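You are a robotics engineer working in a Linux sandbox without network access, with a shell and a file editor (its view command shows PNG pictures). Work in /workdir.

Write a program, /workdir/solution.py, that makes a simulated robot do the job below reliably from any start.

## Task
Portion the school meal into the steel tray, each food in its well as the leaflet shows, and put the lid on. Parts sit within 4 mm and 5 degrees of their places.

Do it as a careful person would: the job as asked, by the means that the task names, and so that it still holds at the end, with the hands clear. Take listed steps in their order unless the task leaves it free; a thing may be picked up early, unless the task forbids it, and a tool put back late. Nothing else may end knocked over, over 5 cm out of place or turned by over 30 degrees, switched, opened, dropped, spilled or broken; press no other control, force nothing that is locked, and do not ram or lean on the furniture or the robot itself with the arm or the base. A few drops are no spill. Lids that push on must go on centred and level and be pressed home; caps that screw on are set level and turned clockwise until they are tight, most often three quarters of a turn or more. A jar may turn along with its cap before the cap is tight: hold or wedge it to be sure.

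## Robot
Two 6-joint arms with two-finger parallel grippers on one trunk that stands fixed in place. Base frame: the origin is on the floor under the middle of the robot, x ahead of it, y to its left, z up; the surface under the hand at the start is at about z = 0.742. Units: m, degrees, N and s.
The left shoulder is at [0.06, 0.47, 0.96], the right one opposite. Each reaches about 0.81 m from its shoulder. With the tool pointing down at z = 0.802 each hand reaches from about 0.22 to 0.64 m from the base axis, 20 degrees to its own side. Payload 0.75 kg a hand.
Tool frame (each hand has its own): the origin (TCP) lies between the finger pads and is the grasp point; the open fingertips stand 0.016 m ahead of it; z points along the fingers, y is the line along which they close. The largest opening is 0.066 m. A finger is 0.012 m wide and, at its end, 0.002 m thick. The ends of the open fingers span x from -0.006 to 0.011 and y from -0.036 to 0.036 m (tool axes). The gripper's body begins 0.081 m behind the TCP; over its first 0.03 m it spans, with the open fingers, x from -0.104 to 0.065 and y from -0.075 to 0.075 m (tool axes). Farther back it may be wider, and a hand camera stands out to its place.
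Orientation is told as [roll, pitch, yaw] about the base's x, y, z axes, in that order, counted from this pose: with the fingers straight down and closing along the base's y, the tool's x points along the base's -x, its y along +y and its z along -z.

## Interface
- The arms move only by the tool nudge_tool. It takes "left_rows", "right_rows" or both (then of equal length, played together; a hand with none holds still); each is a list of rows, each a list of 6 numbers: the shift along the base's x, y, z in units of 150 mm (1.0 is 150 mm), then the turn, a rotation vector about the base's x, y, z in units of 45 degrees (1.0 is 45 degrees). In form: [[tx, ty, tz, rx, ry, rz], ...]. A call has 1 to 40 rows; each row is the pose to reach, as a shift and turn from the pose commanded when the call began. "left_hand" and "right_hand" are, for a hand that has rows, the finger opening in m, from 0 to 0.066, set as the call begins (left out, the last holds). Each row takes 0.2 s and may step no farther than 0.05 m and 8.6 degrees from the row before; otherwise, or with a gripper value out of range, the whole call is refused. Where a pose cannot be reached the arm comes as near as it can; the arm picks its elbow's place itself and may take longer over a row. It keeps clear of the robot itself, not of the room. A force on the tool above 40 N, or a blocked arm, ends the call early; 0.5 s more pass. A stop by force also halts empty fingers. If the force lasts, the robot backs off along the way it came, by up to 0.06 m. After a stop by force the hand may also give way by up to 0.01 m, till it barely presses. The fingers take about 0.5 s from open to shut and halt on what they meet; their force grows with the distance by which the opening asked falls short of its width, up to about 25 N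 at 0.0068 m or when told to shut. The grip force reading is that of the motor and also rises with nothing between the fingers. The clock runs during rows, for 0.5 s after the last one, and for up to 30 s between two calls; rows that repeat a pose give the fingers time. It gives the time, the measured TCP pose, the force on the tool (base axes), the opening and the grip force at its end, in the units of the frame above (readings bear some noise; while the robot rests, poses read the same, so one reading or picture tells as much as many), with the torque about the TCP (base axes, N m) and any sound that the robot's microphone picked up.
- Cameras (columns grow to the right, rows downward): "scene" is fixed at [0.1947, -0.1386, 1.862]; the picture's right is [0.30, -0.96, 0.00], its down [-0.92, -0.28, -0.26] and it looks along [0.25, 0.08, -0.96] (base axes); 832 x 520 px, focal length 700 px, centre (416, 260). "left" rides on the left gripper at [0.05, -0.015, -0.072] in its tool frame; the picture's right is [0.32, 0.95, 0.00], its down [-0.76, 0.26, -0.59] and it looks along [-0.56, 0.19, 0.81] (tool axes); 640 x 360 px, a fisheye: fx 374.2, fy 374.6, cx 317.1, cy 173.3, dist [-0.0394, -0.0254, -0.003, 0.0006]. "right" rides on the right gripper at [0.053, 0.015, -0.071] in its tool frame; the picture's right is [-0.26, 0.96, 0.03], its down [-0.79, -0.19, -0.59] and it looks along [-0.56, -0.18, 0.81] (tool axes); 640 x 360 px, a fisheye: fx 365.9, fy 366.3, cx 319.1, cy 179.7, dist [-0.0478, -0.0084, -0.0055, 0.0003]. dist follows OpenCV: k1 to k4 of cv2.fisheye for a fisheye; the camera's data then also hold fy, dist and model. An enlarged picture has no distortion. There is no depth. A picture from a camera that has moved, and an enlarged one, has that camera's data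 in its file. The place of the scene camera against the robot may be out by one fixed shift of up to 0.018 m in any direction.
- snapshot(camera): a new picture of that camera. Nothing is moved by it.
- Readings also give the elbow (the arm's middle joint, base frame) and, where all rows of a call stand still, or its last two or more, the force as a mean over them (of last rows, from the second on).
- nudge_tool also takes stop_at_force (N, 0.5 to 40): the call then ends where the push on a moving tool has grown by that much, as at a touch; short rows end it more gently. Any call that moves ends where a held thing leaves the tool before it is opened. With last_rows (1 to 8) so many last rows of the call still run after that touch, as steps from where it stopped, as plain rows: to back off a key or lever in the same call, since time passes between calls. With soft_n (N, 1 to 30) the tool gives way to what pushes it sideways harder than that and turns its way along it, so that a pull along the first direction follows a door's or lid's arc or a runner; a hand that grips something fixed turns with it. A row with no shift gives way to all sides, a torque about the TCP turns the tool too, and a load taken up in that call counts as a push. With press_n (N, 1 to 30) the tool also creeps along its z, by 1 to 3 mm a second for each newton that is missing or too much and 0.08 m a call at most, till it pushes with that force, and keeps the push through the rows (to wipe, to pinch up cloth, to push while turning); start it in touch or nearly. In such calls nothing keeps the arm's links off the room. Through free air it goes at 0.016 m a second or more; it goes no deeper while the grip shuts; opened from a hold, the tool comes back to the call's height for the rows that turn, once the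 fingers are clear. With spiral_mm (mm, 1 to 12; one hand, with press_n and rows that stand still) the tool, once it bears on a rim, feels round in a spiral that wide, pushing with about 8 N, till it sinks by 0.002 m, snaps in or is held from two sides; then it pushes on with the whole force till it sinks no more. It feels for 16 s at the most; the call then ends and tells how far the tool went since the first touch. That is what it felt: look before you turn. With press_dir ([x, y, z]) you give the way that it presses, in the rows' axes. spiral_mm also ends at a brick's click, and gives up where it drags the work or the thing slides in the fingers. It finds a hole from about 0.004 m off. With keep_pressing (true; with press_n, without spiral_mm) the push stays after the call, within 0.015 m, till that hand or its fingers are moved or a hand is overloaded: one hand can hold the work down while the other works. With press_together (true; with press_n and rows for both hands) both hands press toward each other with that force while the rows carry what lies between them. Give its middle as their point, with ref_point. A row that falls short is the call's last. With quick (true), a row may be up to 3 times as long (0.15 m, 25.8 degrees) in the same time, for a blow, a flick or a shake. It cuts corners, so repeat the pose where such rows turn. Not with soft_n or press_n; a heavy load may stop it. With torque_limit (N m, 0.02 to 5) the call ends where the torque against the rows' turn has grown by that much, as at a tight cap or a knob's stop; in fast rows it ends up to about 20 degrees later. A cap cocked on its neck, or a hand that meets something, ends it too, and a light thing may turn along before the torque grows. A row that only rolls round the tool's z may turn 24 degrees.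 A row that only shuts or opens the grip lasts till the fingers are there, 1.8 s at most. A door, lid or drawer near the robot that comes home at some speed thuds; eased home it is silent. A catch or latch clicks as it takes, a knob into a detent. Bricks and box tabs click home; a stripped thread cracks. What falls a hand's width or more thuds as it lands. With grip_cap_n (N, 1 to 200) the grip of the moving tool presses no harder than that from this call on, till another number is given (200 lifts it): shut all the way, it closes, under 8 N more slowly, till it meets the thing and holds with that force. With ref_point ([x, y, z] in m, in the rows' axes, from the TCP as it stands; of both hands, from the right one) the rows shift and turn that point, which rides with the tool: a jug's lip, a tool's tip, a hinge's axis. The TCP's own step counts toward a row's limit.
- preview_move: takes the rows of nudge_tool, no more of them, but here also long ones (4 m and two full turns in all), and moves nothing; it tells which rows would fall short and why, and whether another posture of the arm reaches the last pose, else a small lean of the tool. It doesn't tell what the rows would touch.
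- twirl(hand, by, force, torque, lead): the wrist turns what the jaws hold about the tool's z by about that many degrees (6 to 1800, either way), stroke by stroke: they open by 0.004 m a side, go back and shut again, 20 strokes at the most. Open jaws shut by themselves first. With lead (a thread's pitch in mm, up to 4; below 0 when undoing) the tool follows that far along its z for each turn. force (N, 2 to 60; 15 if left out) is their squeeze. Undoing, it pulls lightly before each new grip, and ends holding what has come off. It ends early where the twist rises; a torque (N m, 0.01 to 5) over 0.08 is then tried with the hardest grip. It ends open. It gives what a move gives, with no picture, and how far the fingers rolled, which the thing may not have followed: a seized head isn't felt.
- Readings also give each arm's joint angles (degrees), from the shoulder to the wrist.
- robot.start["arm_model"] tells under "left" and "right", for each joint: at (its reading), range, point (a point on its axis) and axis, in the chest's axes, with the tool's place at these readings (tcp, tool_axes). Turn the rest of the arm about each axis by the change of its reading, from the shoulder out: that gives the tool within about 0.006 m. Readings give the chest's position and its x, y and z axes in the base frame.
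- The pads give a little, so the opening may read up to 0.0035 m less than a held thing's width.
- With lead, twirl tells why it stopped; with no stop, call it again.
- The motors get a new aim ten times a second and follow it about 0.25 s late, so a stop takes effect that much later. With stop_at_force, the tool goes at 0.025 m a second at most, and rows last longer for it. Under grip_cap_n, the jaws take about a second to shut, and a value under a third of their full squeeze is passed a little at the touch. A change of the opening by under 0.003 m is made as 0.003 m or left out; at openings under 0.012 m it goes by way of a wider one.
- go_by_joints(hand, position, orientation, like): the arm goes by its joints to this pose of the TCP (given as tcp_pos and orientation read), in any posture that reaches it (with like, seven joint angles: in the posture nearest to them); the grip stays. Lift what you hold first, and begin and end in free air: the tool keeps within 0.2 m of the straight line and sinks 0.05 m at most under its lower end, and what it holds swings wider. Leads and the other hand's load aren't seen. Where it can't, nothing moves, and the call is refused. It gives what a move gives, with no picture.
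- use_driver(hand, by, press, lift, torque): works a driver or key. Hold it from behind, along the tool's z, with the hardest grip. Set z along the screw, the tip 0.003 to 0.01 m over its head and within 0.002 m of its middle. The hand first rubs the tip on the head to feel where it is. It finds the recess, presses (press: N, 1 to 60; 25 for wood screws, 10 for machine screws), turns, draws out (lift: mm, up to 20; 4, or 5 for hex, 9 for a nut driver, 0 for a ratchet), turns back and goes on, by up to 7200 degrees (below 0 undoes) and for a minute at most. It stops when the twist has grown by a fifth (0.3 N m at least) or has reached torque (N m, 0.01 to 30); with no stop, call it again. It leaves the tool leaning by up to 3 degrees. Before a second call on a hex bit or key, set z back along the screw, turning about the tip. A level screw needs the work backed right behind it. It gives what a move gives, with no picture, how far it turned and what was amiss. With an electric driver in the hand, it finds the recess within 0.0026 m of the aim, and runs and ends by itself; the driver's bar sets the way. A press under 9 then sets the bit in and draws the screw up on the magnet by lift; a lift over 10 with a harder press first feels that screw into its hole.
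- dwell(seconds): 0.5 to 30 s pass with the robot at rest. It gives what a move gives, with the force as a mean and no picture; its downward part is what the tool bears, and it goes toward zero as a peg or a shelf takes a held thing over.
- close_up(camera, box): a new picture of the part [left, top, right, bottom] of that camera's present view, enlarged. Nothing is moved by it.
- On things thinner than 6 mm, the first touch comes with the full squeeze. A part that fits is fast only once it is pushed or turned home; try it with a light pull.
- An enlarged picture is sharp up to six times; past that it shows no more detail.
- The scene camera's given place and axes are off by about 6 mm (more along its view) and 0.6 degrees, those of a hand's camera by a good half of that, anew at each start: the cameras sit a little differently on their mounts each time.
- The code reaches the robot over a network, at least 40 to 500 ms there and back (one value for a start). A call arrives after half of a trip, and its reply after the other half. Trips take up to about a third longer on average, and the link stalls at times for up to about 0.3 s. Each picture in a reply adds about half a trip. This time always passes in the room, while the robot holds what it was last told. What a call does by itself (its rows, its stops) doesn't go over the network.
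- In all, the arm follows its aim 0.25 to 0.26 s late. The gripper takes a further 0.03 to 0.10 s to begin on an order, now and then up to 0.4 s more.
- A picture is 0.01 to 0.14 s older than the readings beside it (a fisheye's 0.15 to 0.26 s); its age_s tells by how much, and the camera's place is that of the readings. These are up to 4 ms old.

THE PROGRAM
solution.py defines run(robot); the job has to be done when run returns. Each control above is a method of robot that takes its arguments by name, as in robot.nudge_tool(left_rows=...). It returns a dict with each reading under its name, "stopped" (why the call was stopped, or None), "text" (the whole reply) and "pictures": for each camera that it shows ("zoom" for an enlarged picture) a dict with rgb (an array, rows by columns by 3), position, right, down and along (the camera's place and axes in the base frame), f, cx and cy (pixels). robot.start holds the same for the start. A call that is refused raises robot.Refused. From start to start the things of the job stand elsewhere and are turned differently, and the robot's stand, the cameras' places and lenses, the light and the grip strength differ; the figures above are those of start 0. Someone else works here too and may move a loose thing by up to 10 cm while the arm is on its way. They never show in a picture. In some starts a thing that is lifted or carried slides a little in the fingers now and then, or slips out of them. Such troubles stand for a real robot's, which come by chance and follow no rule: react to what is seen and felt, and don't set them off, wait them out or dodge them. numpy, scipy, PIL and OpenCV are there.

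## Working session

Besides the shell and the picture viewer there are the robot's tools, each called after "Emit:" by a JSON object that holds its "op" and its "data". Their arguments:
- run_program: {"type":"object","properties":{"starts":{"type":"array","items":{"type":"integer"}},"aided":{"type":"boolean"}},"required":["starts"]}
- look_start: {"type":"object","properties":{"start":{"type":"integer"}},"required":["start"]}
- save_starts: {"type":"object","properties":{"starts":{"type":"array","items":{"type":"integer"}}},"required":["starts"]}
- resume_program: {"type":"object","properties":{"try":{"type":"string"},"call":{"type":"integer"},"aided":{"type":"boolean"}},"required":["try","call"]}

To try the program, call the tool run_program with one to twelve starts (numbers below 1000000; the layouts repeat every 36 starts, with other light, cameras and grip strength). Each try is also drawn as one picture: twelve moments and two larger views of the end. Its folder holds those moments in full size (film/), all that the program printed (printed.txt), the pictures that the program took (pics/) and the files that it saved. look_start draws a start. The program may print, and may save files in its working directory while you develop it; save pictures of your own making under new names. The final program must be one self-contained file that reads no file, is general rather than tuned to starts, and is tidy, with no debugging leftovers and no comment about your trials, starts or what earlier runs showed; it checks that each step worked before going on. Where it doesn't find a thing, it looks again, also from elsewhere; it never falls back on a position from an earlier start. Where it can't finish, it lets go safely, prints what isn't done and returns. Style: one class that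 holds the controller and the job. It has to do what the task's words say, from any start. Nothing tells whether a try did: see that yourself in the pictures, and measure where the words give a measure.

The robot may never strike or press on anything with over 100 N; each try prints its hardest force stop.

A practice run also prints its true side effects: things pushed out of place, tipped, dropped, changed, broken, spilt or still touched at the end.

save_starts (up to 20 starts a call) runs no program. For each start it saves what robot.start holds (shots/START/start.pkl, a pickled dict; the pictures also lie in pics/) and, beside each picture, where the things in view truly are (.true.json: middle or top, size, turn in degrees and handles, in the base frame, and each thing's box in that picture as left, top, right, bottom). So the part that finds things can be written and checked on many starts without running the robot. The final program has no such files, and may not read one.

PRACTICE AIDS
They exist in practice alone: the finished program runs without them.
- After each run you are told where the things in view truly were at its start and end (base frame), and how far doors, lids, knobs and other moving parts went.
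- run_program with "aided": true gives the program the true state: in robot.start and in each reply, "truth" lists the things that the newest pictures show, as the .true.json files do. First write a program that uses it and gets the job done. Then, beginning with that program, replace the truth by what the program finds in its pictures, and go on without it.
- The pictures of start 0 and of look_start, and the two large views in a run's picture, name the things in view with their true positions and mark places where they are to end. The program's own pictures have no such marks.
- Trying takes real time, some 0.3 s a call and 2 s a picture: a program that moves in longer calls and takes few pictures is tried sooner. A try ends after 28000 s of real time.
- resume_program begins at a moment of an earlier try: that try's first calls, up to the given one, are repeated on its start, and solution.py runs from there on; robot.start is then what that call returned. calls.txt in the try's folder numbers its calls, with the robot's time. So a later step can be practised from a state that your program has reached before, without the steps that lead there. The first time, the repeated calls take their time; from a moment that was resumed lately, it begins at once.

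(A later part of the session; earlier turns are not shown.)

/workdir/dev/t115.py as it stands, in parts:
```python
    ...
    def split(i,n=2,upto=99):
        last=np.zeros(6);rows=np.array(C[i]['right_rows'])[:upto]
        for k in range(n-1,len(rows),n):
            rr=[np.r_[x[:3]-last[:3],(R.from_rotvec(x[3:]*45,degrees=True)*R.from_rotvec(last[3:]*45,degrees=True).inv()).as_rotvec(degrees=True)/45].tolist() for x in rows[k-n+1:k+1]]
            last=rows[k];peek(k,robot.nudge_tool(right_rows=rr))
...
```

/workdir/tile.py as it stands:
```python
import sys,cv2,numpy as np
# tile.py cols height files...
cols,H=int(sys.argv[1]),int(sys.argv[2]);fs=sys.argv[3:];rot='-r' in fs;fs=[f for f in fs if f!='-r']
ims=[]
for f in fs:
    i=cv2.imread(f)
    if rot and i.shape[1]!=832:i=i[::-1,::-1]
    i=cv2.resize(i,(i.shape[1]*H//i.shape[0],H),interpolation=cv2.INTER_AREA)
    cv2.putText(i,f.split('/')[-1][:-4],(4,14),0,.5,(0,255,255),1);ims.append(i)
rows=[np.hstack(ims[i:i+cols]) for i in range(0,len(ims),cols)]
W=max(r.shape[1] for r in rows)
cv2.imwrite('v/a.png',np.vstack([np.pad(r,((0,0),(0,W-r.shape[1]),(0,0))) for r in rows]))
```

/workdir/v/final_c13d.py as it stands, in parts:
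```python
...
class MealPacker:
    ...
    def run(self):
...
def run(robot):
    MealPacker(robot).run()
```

Emit:
{"op": "run_program", "data": {"starts": [1201,1240,1286,1305,1364,1402]}}

```text
start 1201: the program ran to its end; ended at 2320 s after 851 calls; force stops 0; side effects: none; picture: runs/091_start1201/film.png
truly, at the start (base frame, m): school meal tray middle [0.506, -0.189, 0.77], turned 67.0 degrees; rice round middle [0.416, 0.132, 0.77], turned 140.0 degrees; rice round middle [0.515, 0.099, 0.77], turned -123.0 degrees; rice round middle [0.447, 0.06, 0.77], turned -55.0 degrees; tempeh block middle [0.425, 0.257, 0.76], turned -156.0 degrees; tempeh block middle [0.476, 0.2, 0.76], turned 7.0 degrees; fried drumstick middle [0.547, 0.267, 0.767], turned -106.0 degrees; corn cob piece middle [0.388, 0.199, 0.769], turned -36.0 degrees; watermelon piece middle [0.569, 0.162, 0.764], turned -3.0 degrees; school meal tray lid middle [0.568, -0.426, 0.803], turned -70.0 degrees; serving pan middle [0.479, 0.182, 0.759], turned -63.0 degrees
truly, at the end (base frame, m): school meal tray middle [0.457, -0.19, 0.77], turned 86.0 degrees; rice round middle [0.455, -0.149, 0.77], turned 31.0 degrees; rice round middle [0.409, -0.145, 0.77], turned -58.0 degrees; tempeh block middle [0.453, -0.239, 0.776], turned -5.0 degrees; tempeh block middle [0.453, -0.24, 0.759], turned 175.0 degrees; fried drumstick middle [0.367, -0.233, 0.766], turned 178.0 degrees; corn cob piece middle [0.54, -0.245, 0.769], turned 25.0 degrees; watermelon piece middle [0.543, -0.154, 0.763], turned 87.0 degrees; school meal tray lid middle [0.456, -0.191, 0.794], turned -95.0 degrees
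The meal is packed.

start 1240: the program ran to its end; ended at 2396 s after 784 calls; force stops 0; side effects: none; picture: runs/091_start1240/film.png
truly, at the start (base frame, m): school meal tray middle [0.574, -0.24, 0.756], turned -59.0 degrees; rice round middle [0.44, 0.201, 0.756], turned -100.0 degrees; rice round middle [0.418, 0.147, 0.756], turned 130.0 degrees; rice round middle [0.45, 0.03, 0.756], turned 116.0 degrees; tempeh block middle [0.499, 0.234, 0.746], turned -29.0 degrees; tempeh block middle [0.537, 0.152, 0.746], turned -50.0 degrees; fried drumstick middle [0.609, 0.081, 0.753], turned -64.0 degrees; corn cob piece middle [0.526, 0.069, 0.755], turned -37.0 degrees; watermelon piece middle [0.612, 0.213, 0.749], turned 176.0 degrees; school meal tray lid middle [0.602, -0.465, 0.788], turned -10.0 degrees; serving pan middle [0.526, 0.139, 0.745], turned -85.0 degrees
truly, at the end (base frame, m): school meal tray middle [0.501, -0.185, 0.756], turned -55.0 degrees; rice round middle [0.606, -0.162, 0.755], turned -84.0 degrees; rice round middle [0.53, -0.215, 0.755], turned -20.0 degrees; rice round middle [0.567, -0.188, 0.755], turned 20.0 degrees; tempeh block middle [0.474, -0.143, 0.745], turned -145.0 degrees; tempeh block middle [0.476, -0.145, 0.761], turned -145.0 degrees; fried drumstick middle [0.545, -0.096, 0.752], turned 36.0 degrees; corn cob piece middle [0.404, -0.194, 0.754], turned -105.0 degrees; watermelon piece middle [0.46, -0.263, 0.748], turned -54.0 degrees; school meal tray lid middle [0.499, -0.183, 0.78], turned -55.0 degrees
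The meal is packed.

start 1286: the program ran to its end; ended at 2077 s after 721 calls; force stops 0; side effects: none; picture: runs/091_start1286/film.png
truly, at the start (base frame, m): school meal tray middle [0.546, -0.199, 0.769], turned 3.0 degrees; rice round middle [0.43, 0.292, 0.769], turned 155.0 degrees; rice round middle [0.519, 0.142, 0.769], turned -67.0 degrees; rice round middle [0.454, 0.112, 0.769], turned -99.0 degrees; tempeh block middle [0.505, 0.306, 0.758], turned 108.0 degrees; tempeh block middle [0.539, 0.227, 0.758], turned -65.0 degrees; fried drumstick middle [0.611, 0.186, 0.765], turned 99.0 degrees; corn cob piece middle [0.426, 0.215, 0.768], turned 150.0 degrees; watermelon piece middle [0.597, 0.295, 0.762], turned -131.0 degrees; school meal tray lid middle [0.537, -0.472, 0.801], turned 100.0 degrees; serving pan middle [0.525, 0.232, 0.757], turned -80.0 degrees
truly, at the end (base frame, m): school meal tray middle [0.54, -0.198, 0.769], turned 2.0 degrees; rice round middle [0.58, -0.099, 0.768], turned 152.0 degrees; rice round middle [0.584, -0.191, 0.768], turned -44.0 degrees; rice round middle [0.581, -0.145, 0.768], turned -156.0 degrees; tempeh block middle [0.49, -0.199, 0.774], turned 90.0 degrees; tempeh block middle [0.489, -0.2, 0.758], turned -89.0 degrees; fried drumstick middle [0.489, -0.111, 0.765], turned 93.0 degrees; corn cob piece middle [0.492, -0.286, 0.767], turned 134.0 degrees; watermelon piece middle [0.585, -0.279, 0.761], turned 2.0 degrees; school meal tray lid middle [0.54, -0.196, 0.793], turned 2.0 degrees
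The meal is packed.

start 1305: the program ran to its end; ended at 2113 s after 769 calls; force stops 0; side effects: none; picture: runs/091_start1305/film.png
truly, at the start (base frame, m): school meal tray middle [0.566, -0.137, 0.754], turned -149.0 degrees; rice round middle [0.426, 0.245, 0.754], turned -26.0 degrees; rice round middle [0.416, 0.174, 0.754], turned -174.0 degrees; rice round middle [0.413, 0.115, 0.754], turned -147.0 degrees; tempeh block middle [0.495, 0.291, 0.744], turned -17.0 degrees; tempeh block middle [0.491, 0.207, 0.744], turned -64.0 degrees; fried drumstick middle [0.601, 0.262, 0.75], turned 28.0 degrees; corn cob piece middle [0.491, 0.099, 0.753], turned 165.0 degrees; watermelon piece middle [0.618, 0.175, 0.747], turned -35.0 degrees; school meal tray lid middle [0.539, -0.46, 0.786], turned -103.0 degrees; serving pan middle [0.51, 0.192, 0.742], turned -88.0 degrees
truly, at the end (base frame, m): school meal tray middle [0.467, -0.184, 0.754], turned -139.0 degrees; rice round middle [0.44, -0.215, 0.753], turned -5.0 degrees; rice round middle [0.501, -0.284, 0.753], turned 76.0 degrees; rice round middle [0.468, -0.249, 0.753], turned -12.0 degrees; tempeh block middle [0.504, -0.153, 0.759], turned 131.0 degrees; tempeh block middle [0.503, -0.153, 0.743], turned 130.0 degrees; fried drumstick middle [0.56, -0.217, 0.75], turned -48.0 degrees; corn cob piece middle [0.45, -0.089, 0.752], turned -137.0 degrees; watermelon piece middle [0.384, -0.151, 0.746], turned -139.0 degrees; school meal tray lid middle [0.468, -0.185, 0.777], turned -139.0 degrees
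The meal is packed.

start 1364: the program ran to its end; ended at 3395 s after 1285 calls; force stops 0; side effects: none; picture: runs/091_start1364/film.png
truly, at the start (base frame, m): school meal tray middle [0.426, -0.216, 0.767], turned 105.0 degrees; rice round middle [0.377, 0.285, 0.767], turned 47.0 degrees; rice round middle [0.371, 0.187, 0.767], turned -53.0 degrees; rice round middle [0.364, 0.089, 0.767], turned -44.0 degrees; tempeh block middle [0.48, 0.264, 0.757], turned 20.0 degrees; tempeh block middle [0.465, 0.148, 0.757], turned 180.0 degrees; fried drumstick middle [0.559, 0.195, 0.764], turned 0.0 degrees; corn cob piece middle [0.43, 0.09, 0.766], turned 144.0 degrees; watermelon piece middle [0.565, 0.077, 0.761], turned -151.0 degrees; school meal tray lid middle [0.386, -0.426, 0.8], turned -102.0 degrees; serving pan middle [0.473, 0.167, 0.756], turned -103.0 degrees
truly, at the end (base frame, m): school meal tray middle [0.411, -0.142, 0.767], turned 105.0 degrees; rice round middle [0.397, -0.101, 0.767], turned -50.0 degrees; rice round middle [0.305, -0.125, 0.767], turned 52.0 degrees; rice round middle [0.351, -0.113, 0.767], turned 107.0 degrees; tempeh block middle [0.423, -0.19, 0.773], turned -166.0 degrees; tempeh block middle [0.423, -0.19, 0.756], turned 14.0 degrees; fried drumstick middle [0.338, -0.211, 0.763], turned -164.0 degrees; corn cob piece middle [0.507, -0.167, 0.766], turned -104.0 degrees; watermelon piece middle [0.481, -0.079, 0.76], turned 105.0 degrees; school meal tray lid middle [0.413, -0.141, 0.792], turned -75.0 degrees
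Trouble: the tray is no longer where it was
Trouble: stopped in row 4 (right hand): the held thing left the tool; the commanded pose is now the measured one
Trouble: the tray is no longer where it was
The meal is packed.

start 1402: the program ran to its end; ended at 1748 s after 624 calls; force stops 0; side effects: none; picture: runs/091_start1402/film.png
truly, at the start (base frame, m): school meal tray middle [0.574, -0.133, 0.762], turned 97.0 degrees; rice round middle [0.457, 0.106, 0.762], turned 35.0 degrees; rice round middle [0.35, 0.15, 0.762], turned 19.0 degrees; rice round middle [0.367, 0.052, 0.762], turned 140.0 degrees; tempeh block middle [0.427, 0.232, 0.752], turned -50.0 degrees; tempeh block middle [0.429, 0.161, 0.752], turned 151.0 degrees; fried drumstick middle [0.5, 0.249, 0.759], turned 117.0 degrees; corn cob piece middle [0.338, 0.203, 0.761], turned -99.0 degrees; watermelon piece middle [0.523, 0.14, 0.756], turned 134.0 degrees; school meal tray lid middle [0.559, -0.491, 0.793], turned -64.0 degrees; serving pan middle [0.442, 0.175, 0.751], turned -75.0 degrees
truly, at the end (base frame, m): school meal tray middle [0.482, -0.252, 0.762], turned 125.0 degrees; rice round middle [0.454, -0.22, 0.761], turned -23.0 degrees; rice round middle [0.382, -0.273, 0.761], turned -114.0 degrees; rice round middle [0.418, -0.248, 0.761], turned -17.0 degrees; tempeh block middle [0.511, -0.29, 0.752], turned -143.0 degrees; tempeh block middle [0.509, -0.291, 0.767], turned 34.0 degrees; fried drumstick middle [0.441, -0.338, 0.758], turned -145.0 degrees; corn cob piece middle [0.576, -0.241, 0.76], turned -2.0 degrees; watermelon piece middle [0.523, -0.173, 0.755], turned 125.0 degrees; school meal tray lid middle [0.481, -0.254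, 0.785], turned -55.0 degrees
The meal is packed.
```

```bash
cd /workdir/dev && (grep -q '^1201 ' ends.txt || cat >> ends.txt <<'E'
1201 457 -190 86; r 455 -149; r 409 -145; t 453 -239 -5; t 453 -240 175; d 367 -233 178; c 540 -245; m 543 -154 87; l 456 -191 -95
1240 501 -185 -55; r 606 -162; r 530 -215; r 567 -188; t 474 -143 -145; t 476 -145 -145; d 545 -96 36; c 404 -194; m 460 -263 -54; l 499 -183 -55
1286 540 -198 2; r 580 -99; r 584 -191; r 581 -145; t 490 -199 90; t 489 -200 -89; d 489 -111 93; c 492 -286; m 585 -279 2; l 540 -196 2
1305 467 -184 -139; r 440 -215; r 501 -284; r 468 -249; t 504 -153 131; t 503 -153 130; d 560 -217 -48; c 450 -89; m 384 -151 -139; l 468 -185 -139
1364 411 -142 105; r 397 -101; r 305 -125; r 351 -113; t 423 -190 -166; t 423 -190 14; d 338 -211 -164; c 507 -167; m 481 -79 105; l 413 -141 -75
1402 482 -252 125; r 454 -220; r 382 -273; r 418 -248; t 511 -290 -143; t 509 -291 34; d 441 -338 -145; c 576 -241; m 523 -173 125; l 481 -254 -55
E
); python score.py - < ends.txt | tail -11 | head -6; timeout 300 python t112.py 1201 1049; cd ..; grep -n dwell runs/091_start1364/calls.txt; ls runs/091_start1364/film runs/091_start1201/film runs/090_start1049/film | tr '\n' ' '
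```

```text
1201 sc0.996 r1.5 r0.8 t0.2/1 t0.8/1 d1.0/2 c1.1 m2.8/1 l1.4/1 m[-2.8 -0.4]
1240 sc0.986 r2.4 r2.1 r2.1 t1.8/0 t2.6/0 d0.6/1 c0.4 m1.5/1 l2.8/0 r[2.4 0.4] t[ 2.  -1.7] l[-0.5  2.8]
1286 sc1.011 r1.8 r1.6 r0.6 t0.2/2 t1.2/1 d1.2/1 c1.2 m0.9/0 l2.0/0
1305 sc0.979 r1.4 r2.3 r0.9 t0.4/0 t1.0/1 d1.0/1 c1.6 m0.3/0 l1.4/0 r[1.6 1.6]
1364 sc1.004 r1.8 r1.4 r1.7 t0.4/1 t0.4/1 d1.0/1 c0.6 m3.0/0 l2.2/0 m[-2.8 -0.9] l[-2.2 -0.4]
1402 sc0.961 r1.5 r0.8 r0.9 t2.4/2 t0.3/1 d1.5/0 c2.7 m1.6/0 l2.2/0 t[-2.4  0.2] c[-0.8 -2.6] l[2.  1.1]
1201 829_zoom.json 0.78 r1.1/0(0.8) r2.1/0(0.9) r0.2/0(0.8) c1.8/0(0.9) d1.3/1(0.9) m2.1/1(0.9) t0.5/1(1.0)
1201 827_zoom.json 0.79 r1.2/0(0.8) r2.1/0(0.9) r0.3/0(0.8) c1.4/0(0.9) d0.8/2(1.0) m2.0/1(1.0) t0.2/0(1.0)
1049 541_zoom.json 0.75 r1.3/0(0.8) r0.6/0(0.8) r1.1/0(0.6) c1.3/0(0.9) d0.9/1(0.9) m1.0/1(0.9) t0.9/1(0.9)
1049 539_zoom.json 0.73 r1.5/0(0.8) r0.5/0(0.7) r1.0/0(0.6) c0.3/0(0.8) d0.2/2(0.9) m1.0/1(0.8) t1.5/1(0.9)
349:349 1024.6 s dwell
468:468 1365.5 s dwell
698:698 1925.8 s dwell
runs/090_start1049/film: 00_0s.png 01_42s.png 02_73s.png 03_160s.png 04_263s.png 05_417s.png 06_521s.png 07_742s.png 08_1029s.png 09_1347s.png 10_1499s.png 11_1750s.png  runs/091_start1201/film: 00_0s.png 01_37s.png 02_82s.png 03_220s.png 04_354s.png 05_549s.png 06_767s.png 07_1064s.png 08_1392s.png 09_1724s.png 10_2026s.png 11_2320s.png  runs/091_start1364/film: 00_0s.png 01_56s.png 02_149s.png 03_314s.png 04_500s.png 05_768s.png 06_1205s.png 07_1516s.png 08_1864s.png 09_2310s.png 10_2857s.png 11_3395s.png 
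```

View /workdir/runs/091_start1364/film.png

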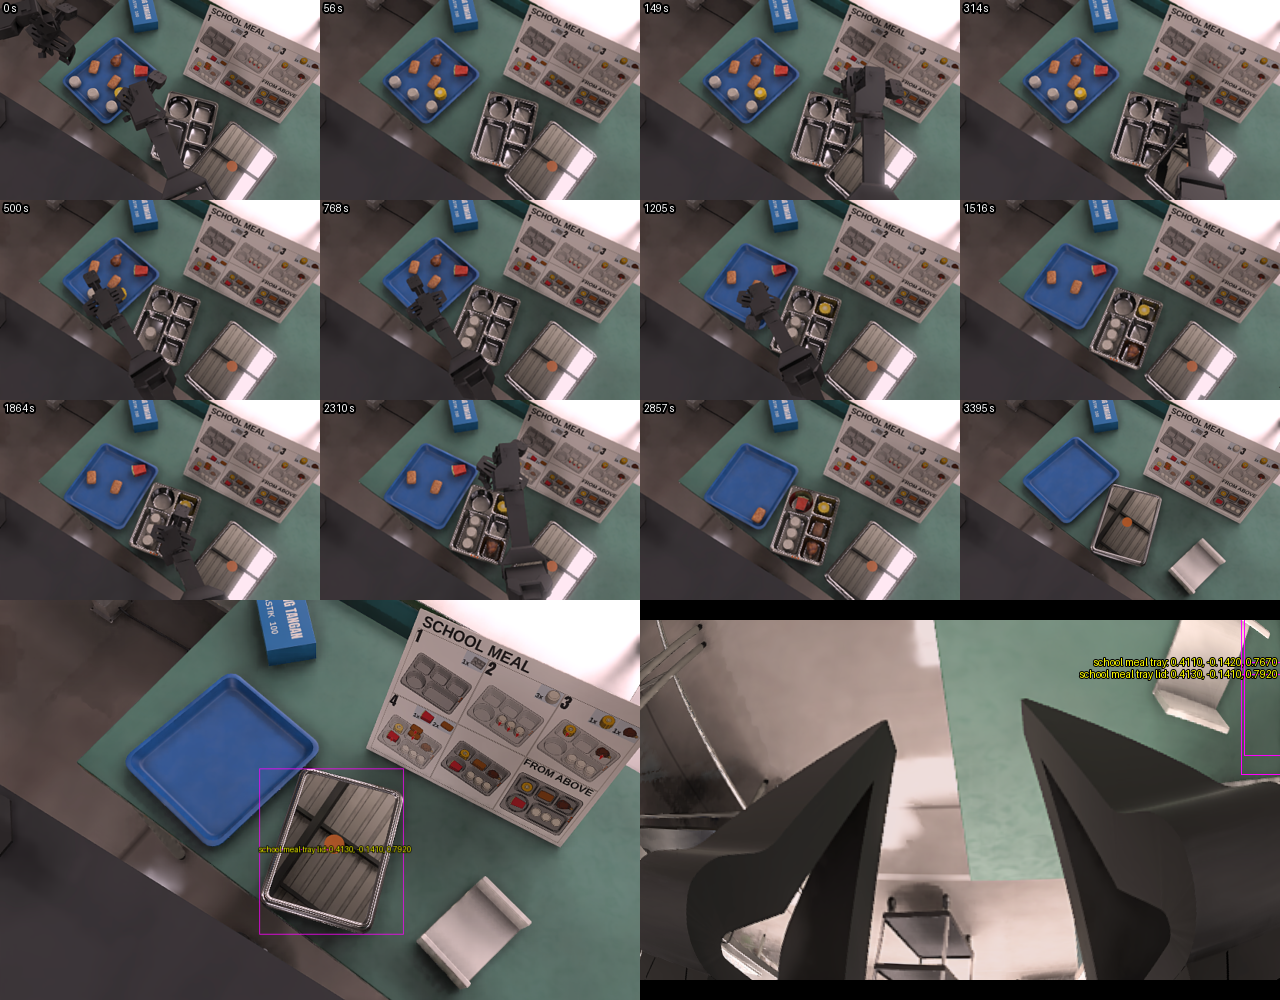

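```bash
cd /workdir && python - <<'E'
import glob,os,subprocess
d='runs/091_start1364'
calls=[int(l.split()[0]) for l in open(d+'/calls.txt') if 'close_up' in l]
pics=sorted(glob.glob(d+'/pics/*_zoom.png'),key=lambda f:int(os.path.basename(f).split('_')[0]))
print(len(calls),len(pics))
i=next(k for k,c in enumerate(calls) if c>468)
print(calls[i-5:i+5])
subprocess.run(['python','tile.py','5','300']+pics[i-5:i+5])
E
cmp solution.py v/final_c13d.py && cmp solution.py runs/091_start1402/solution.py && echo "solution.py is the tested file"; grep -nE "open\(|pickle|truth|#DEV|self\.say|self\.note|imwrite|start [0-9]" solution.py; grep -cE "^class " solution.py; grep -nE "^(import|from) |print\(" solution.py; python -m pyflakes solution.py 2>&1 | head -3
```

```text
373 373
[445, 447, 448, 451, 466, 474, 476, 478, 481, 483]
solution.py is the tested file
1
6:from collections import Counter
7:from itertools import combinations, product
8:from types import SimpleNamespace
10:import cv2
11:import numpy as np
12:from scipy import ndimage
13:from scipy.spatial.transform import Rotation
2020:                print(f'Trouble: {trouble}')
2034:        print('Not done: ' + ', '.join(undone) if undone else 'The meal is packed.')
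python3.13: No module named pyflakes
```

View /workdir/v/a.png

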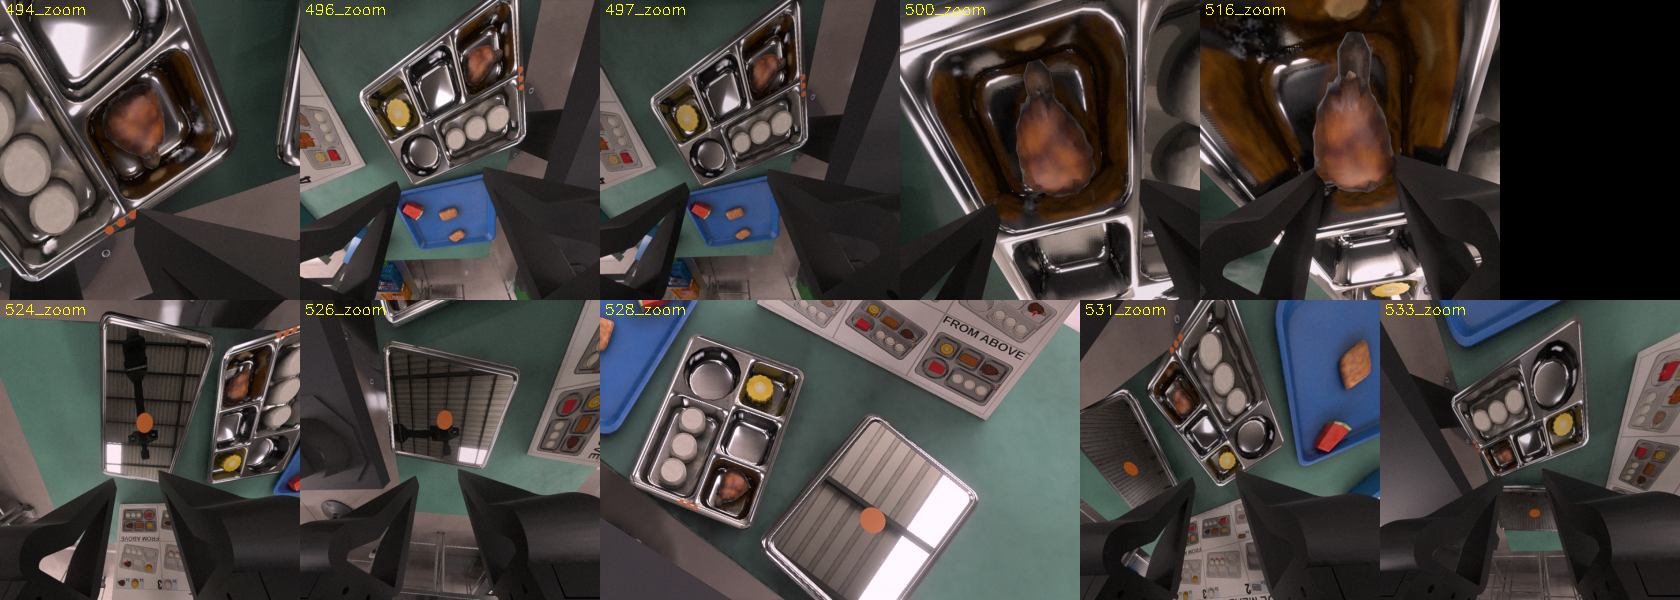

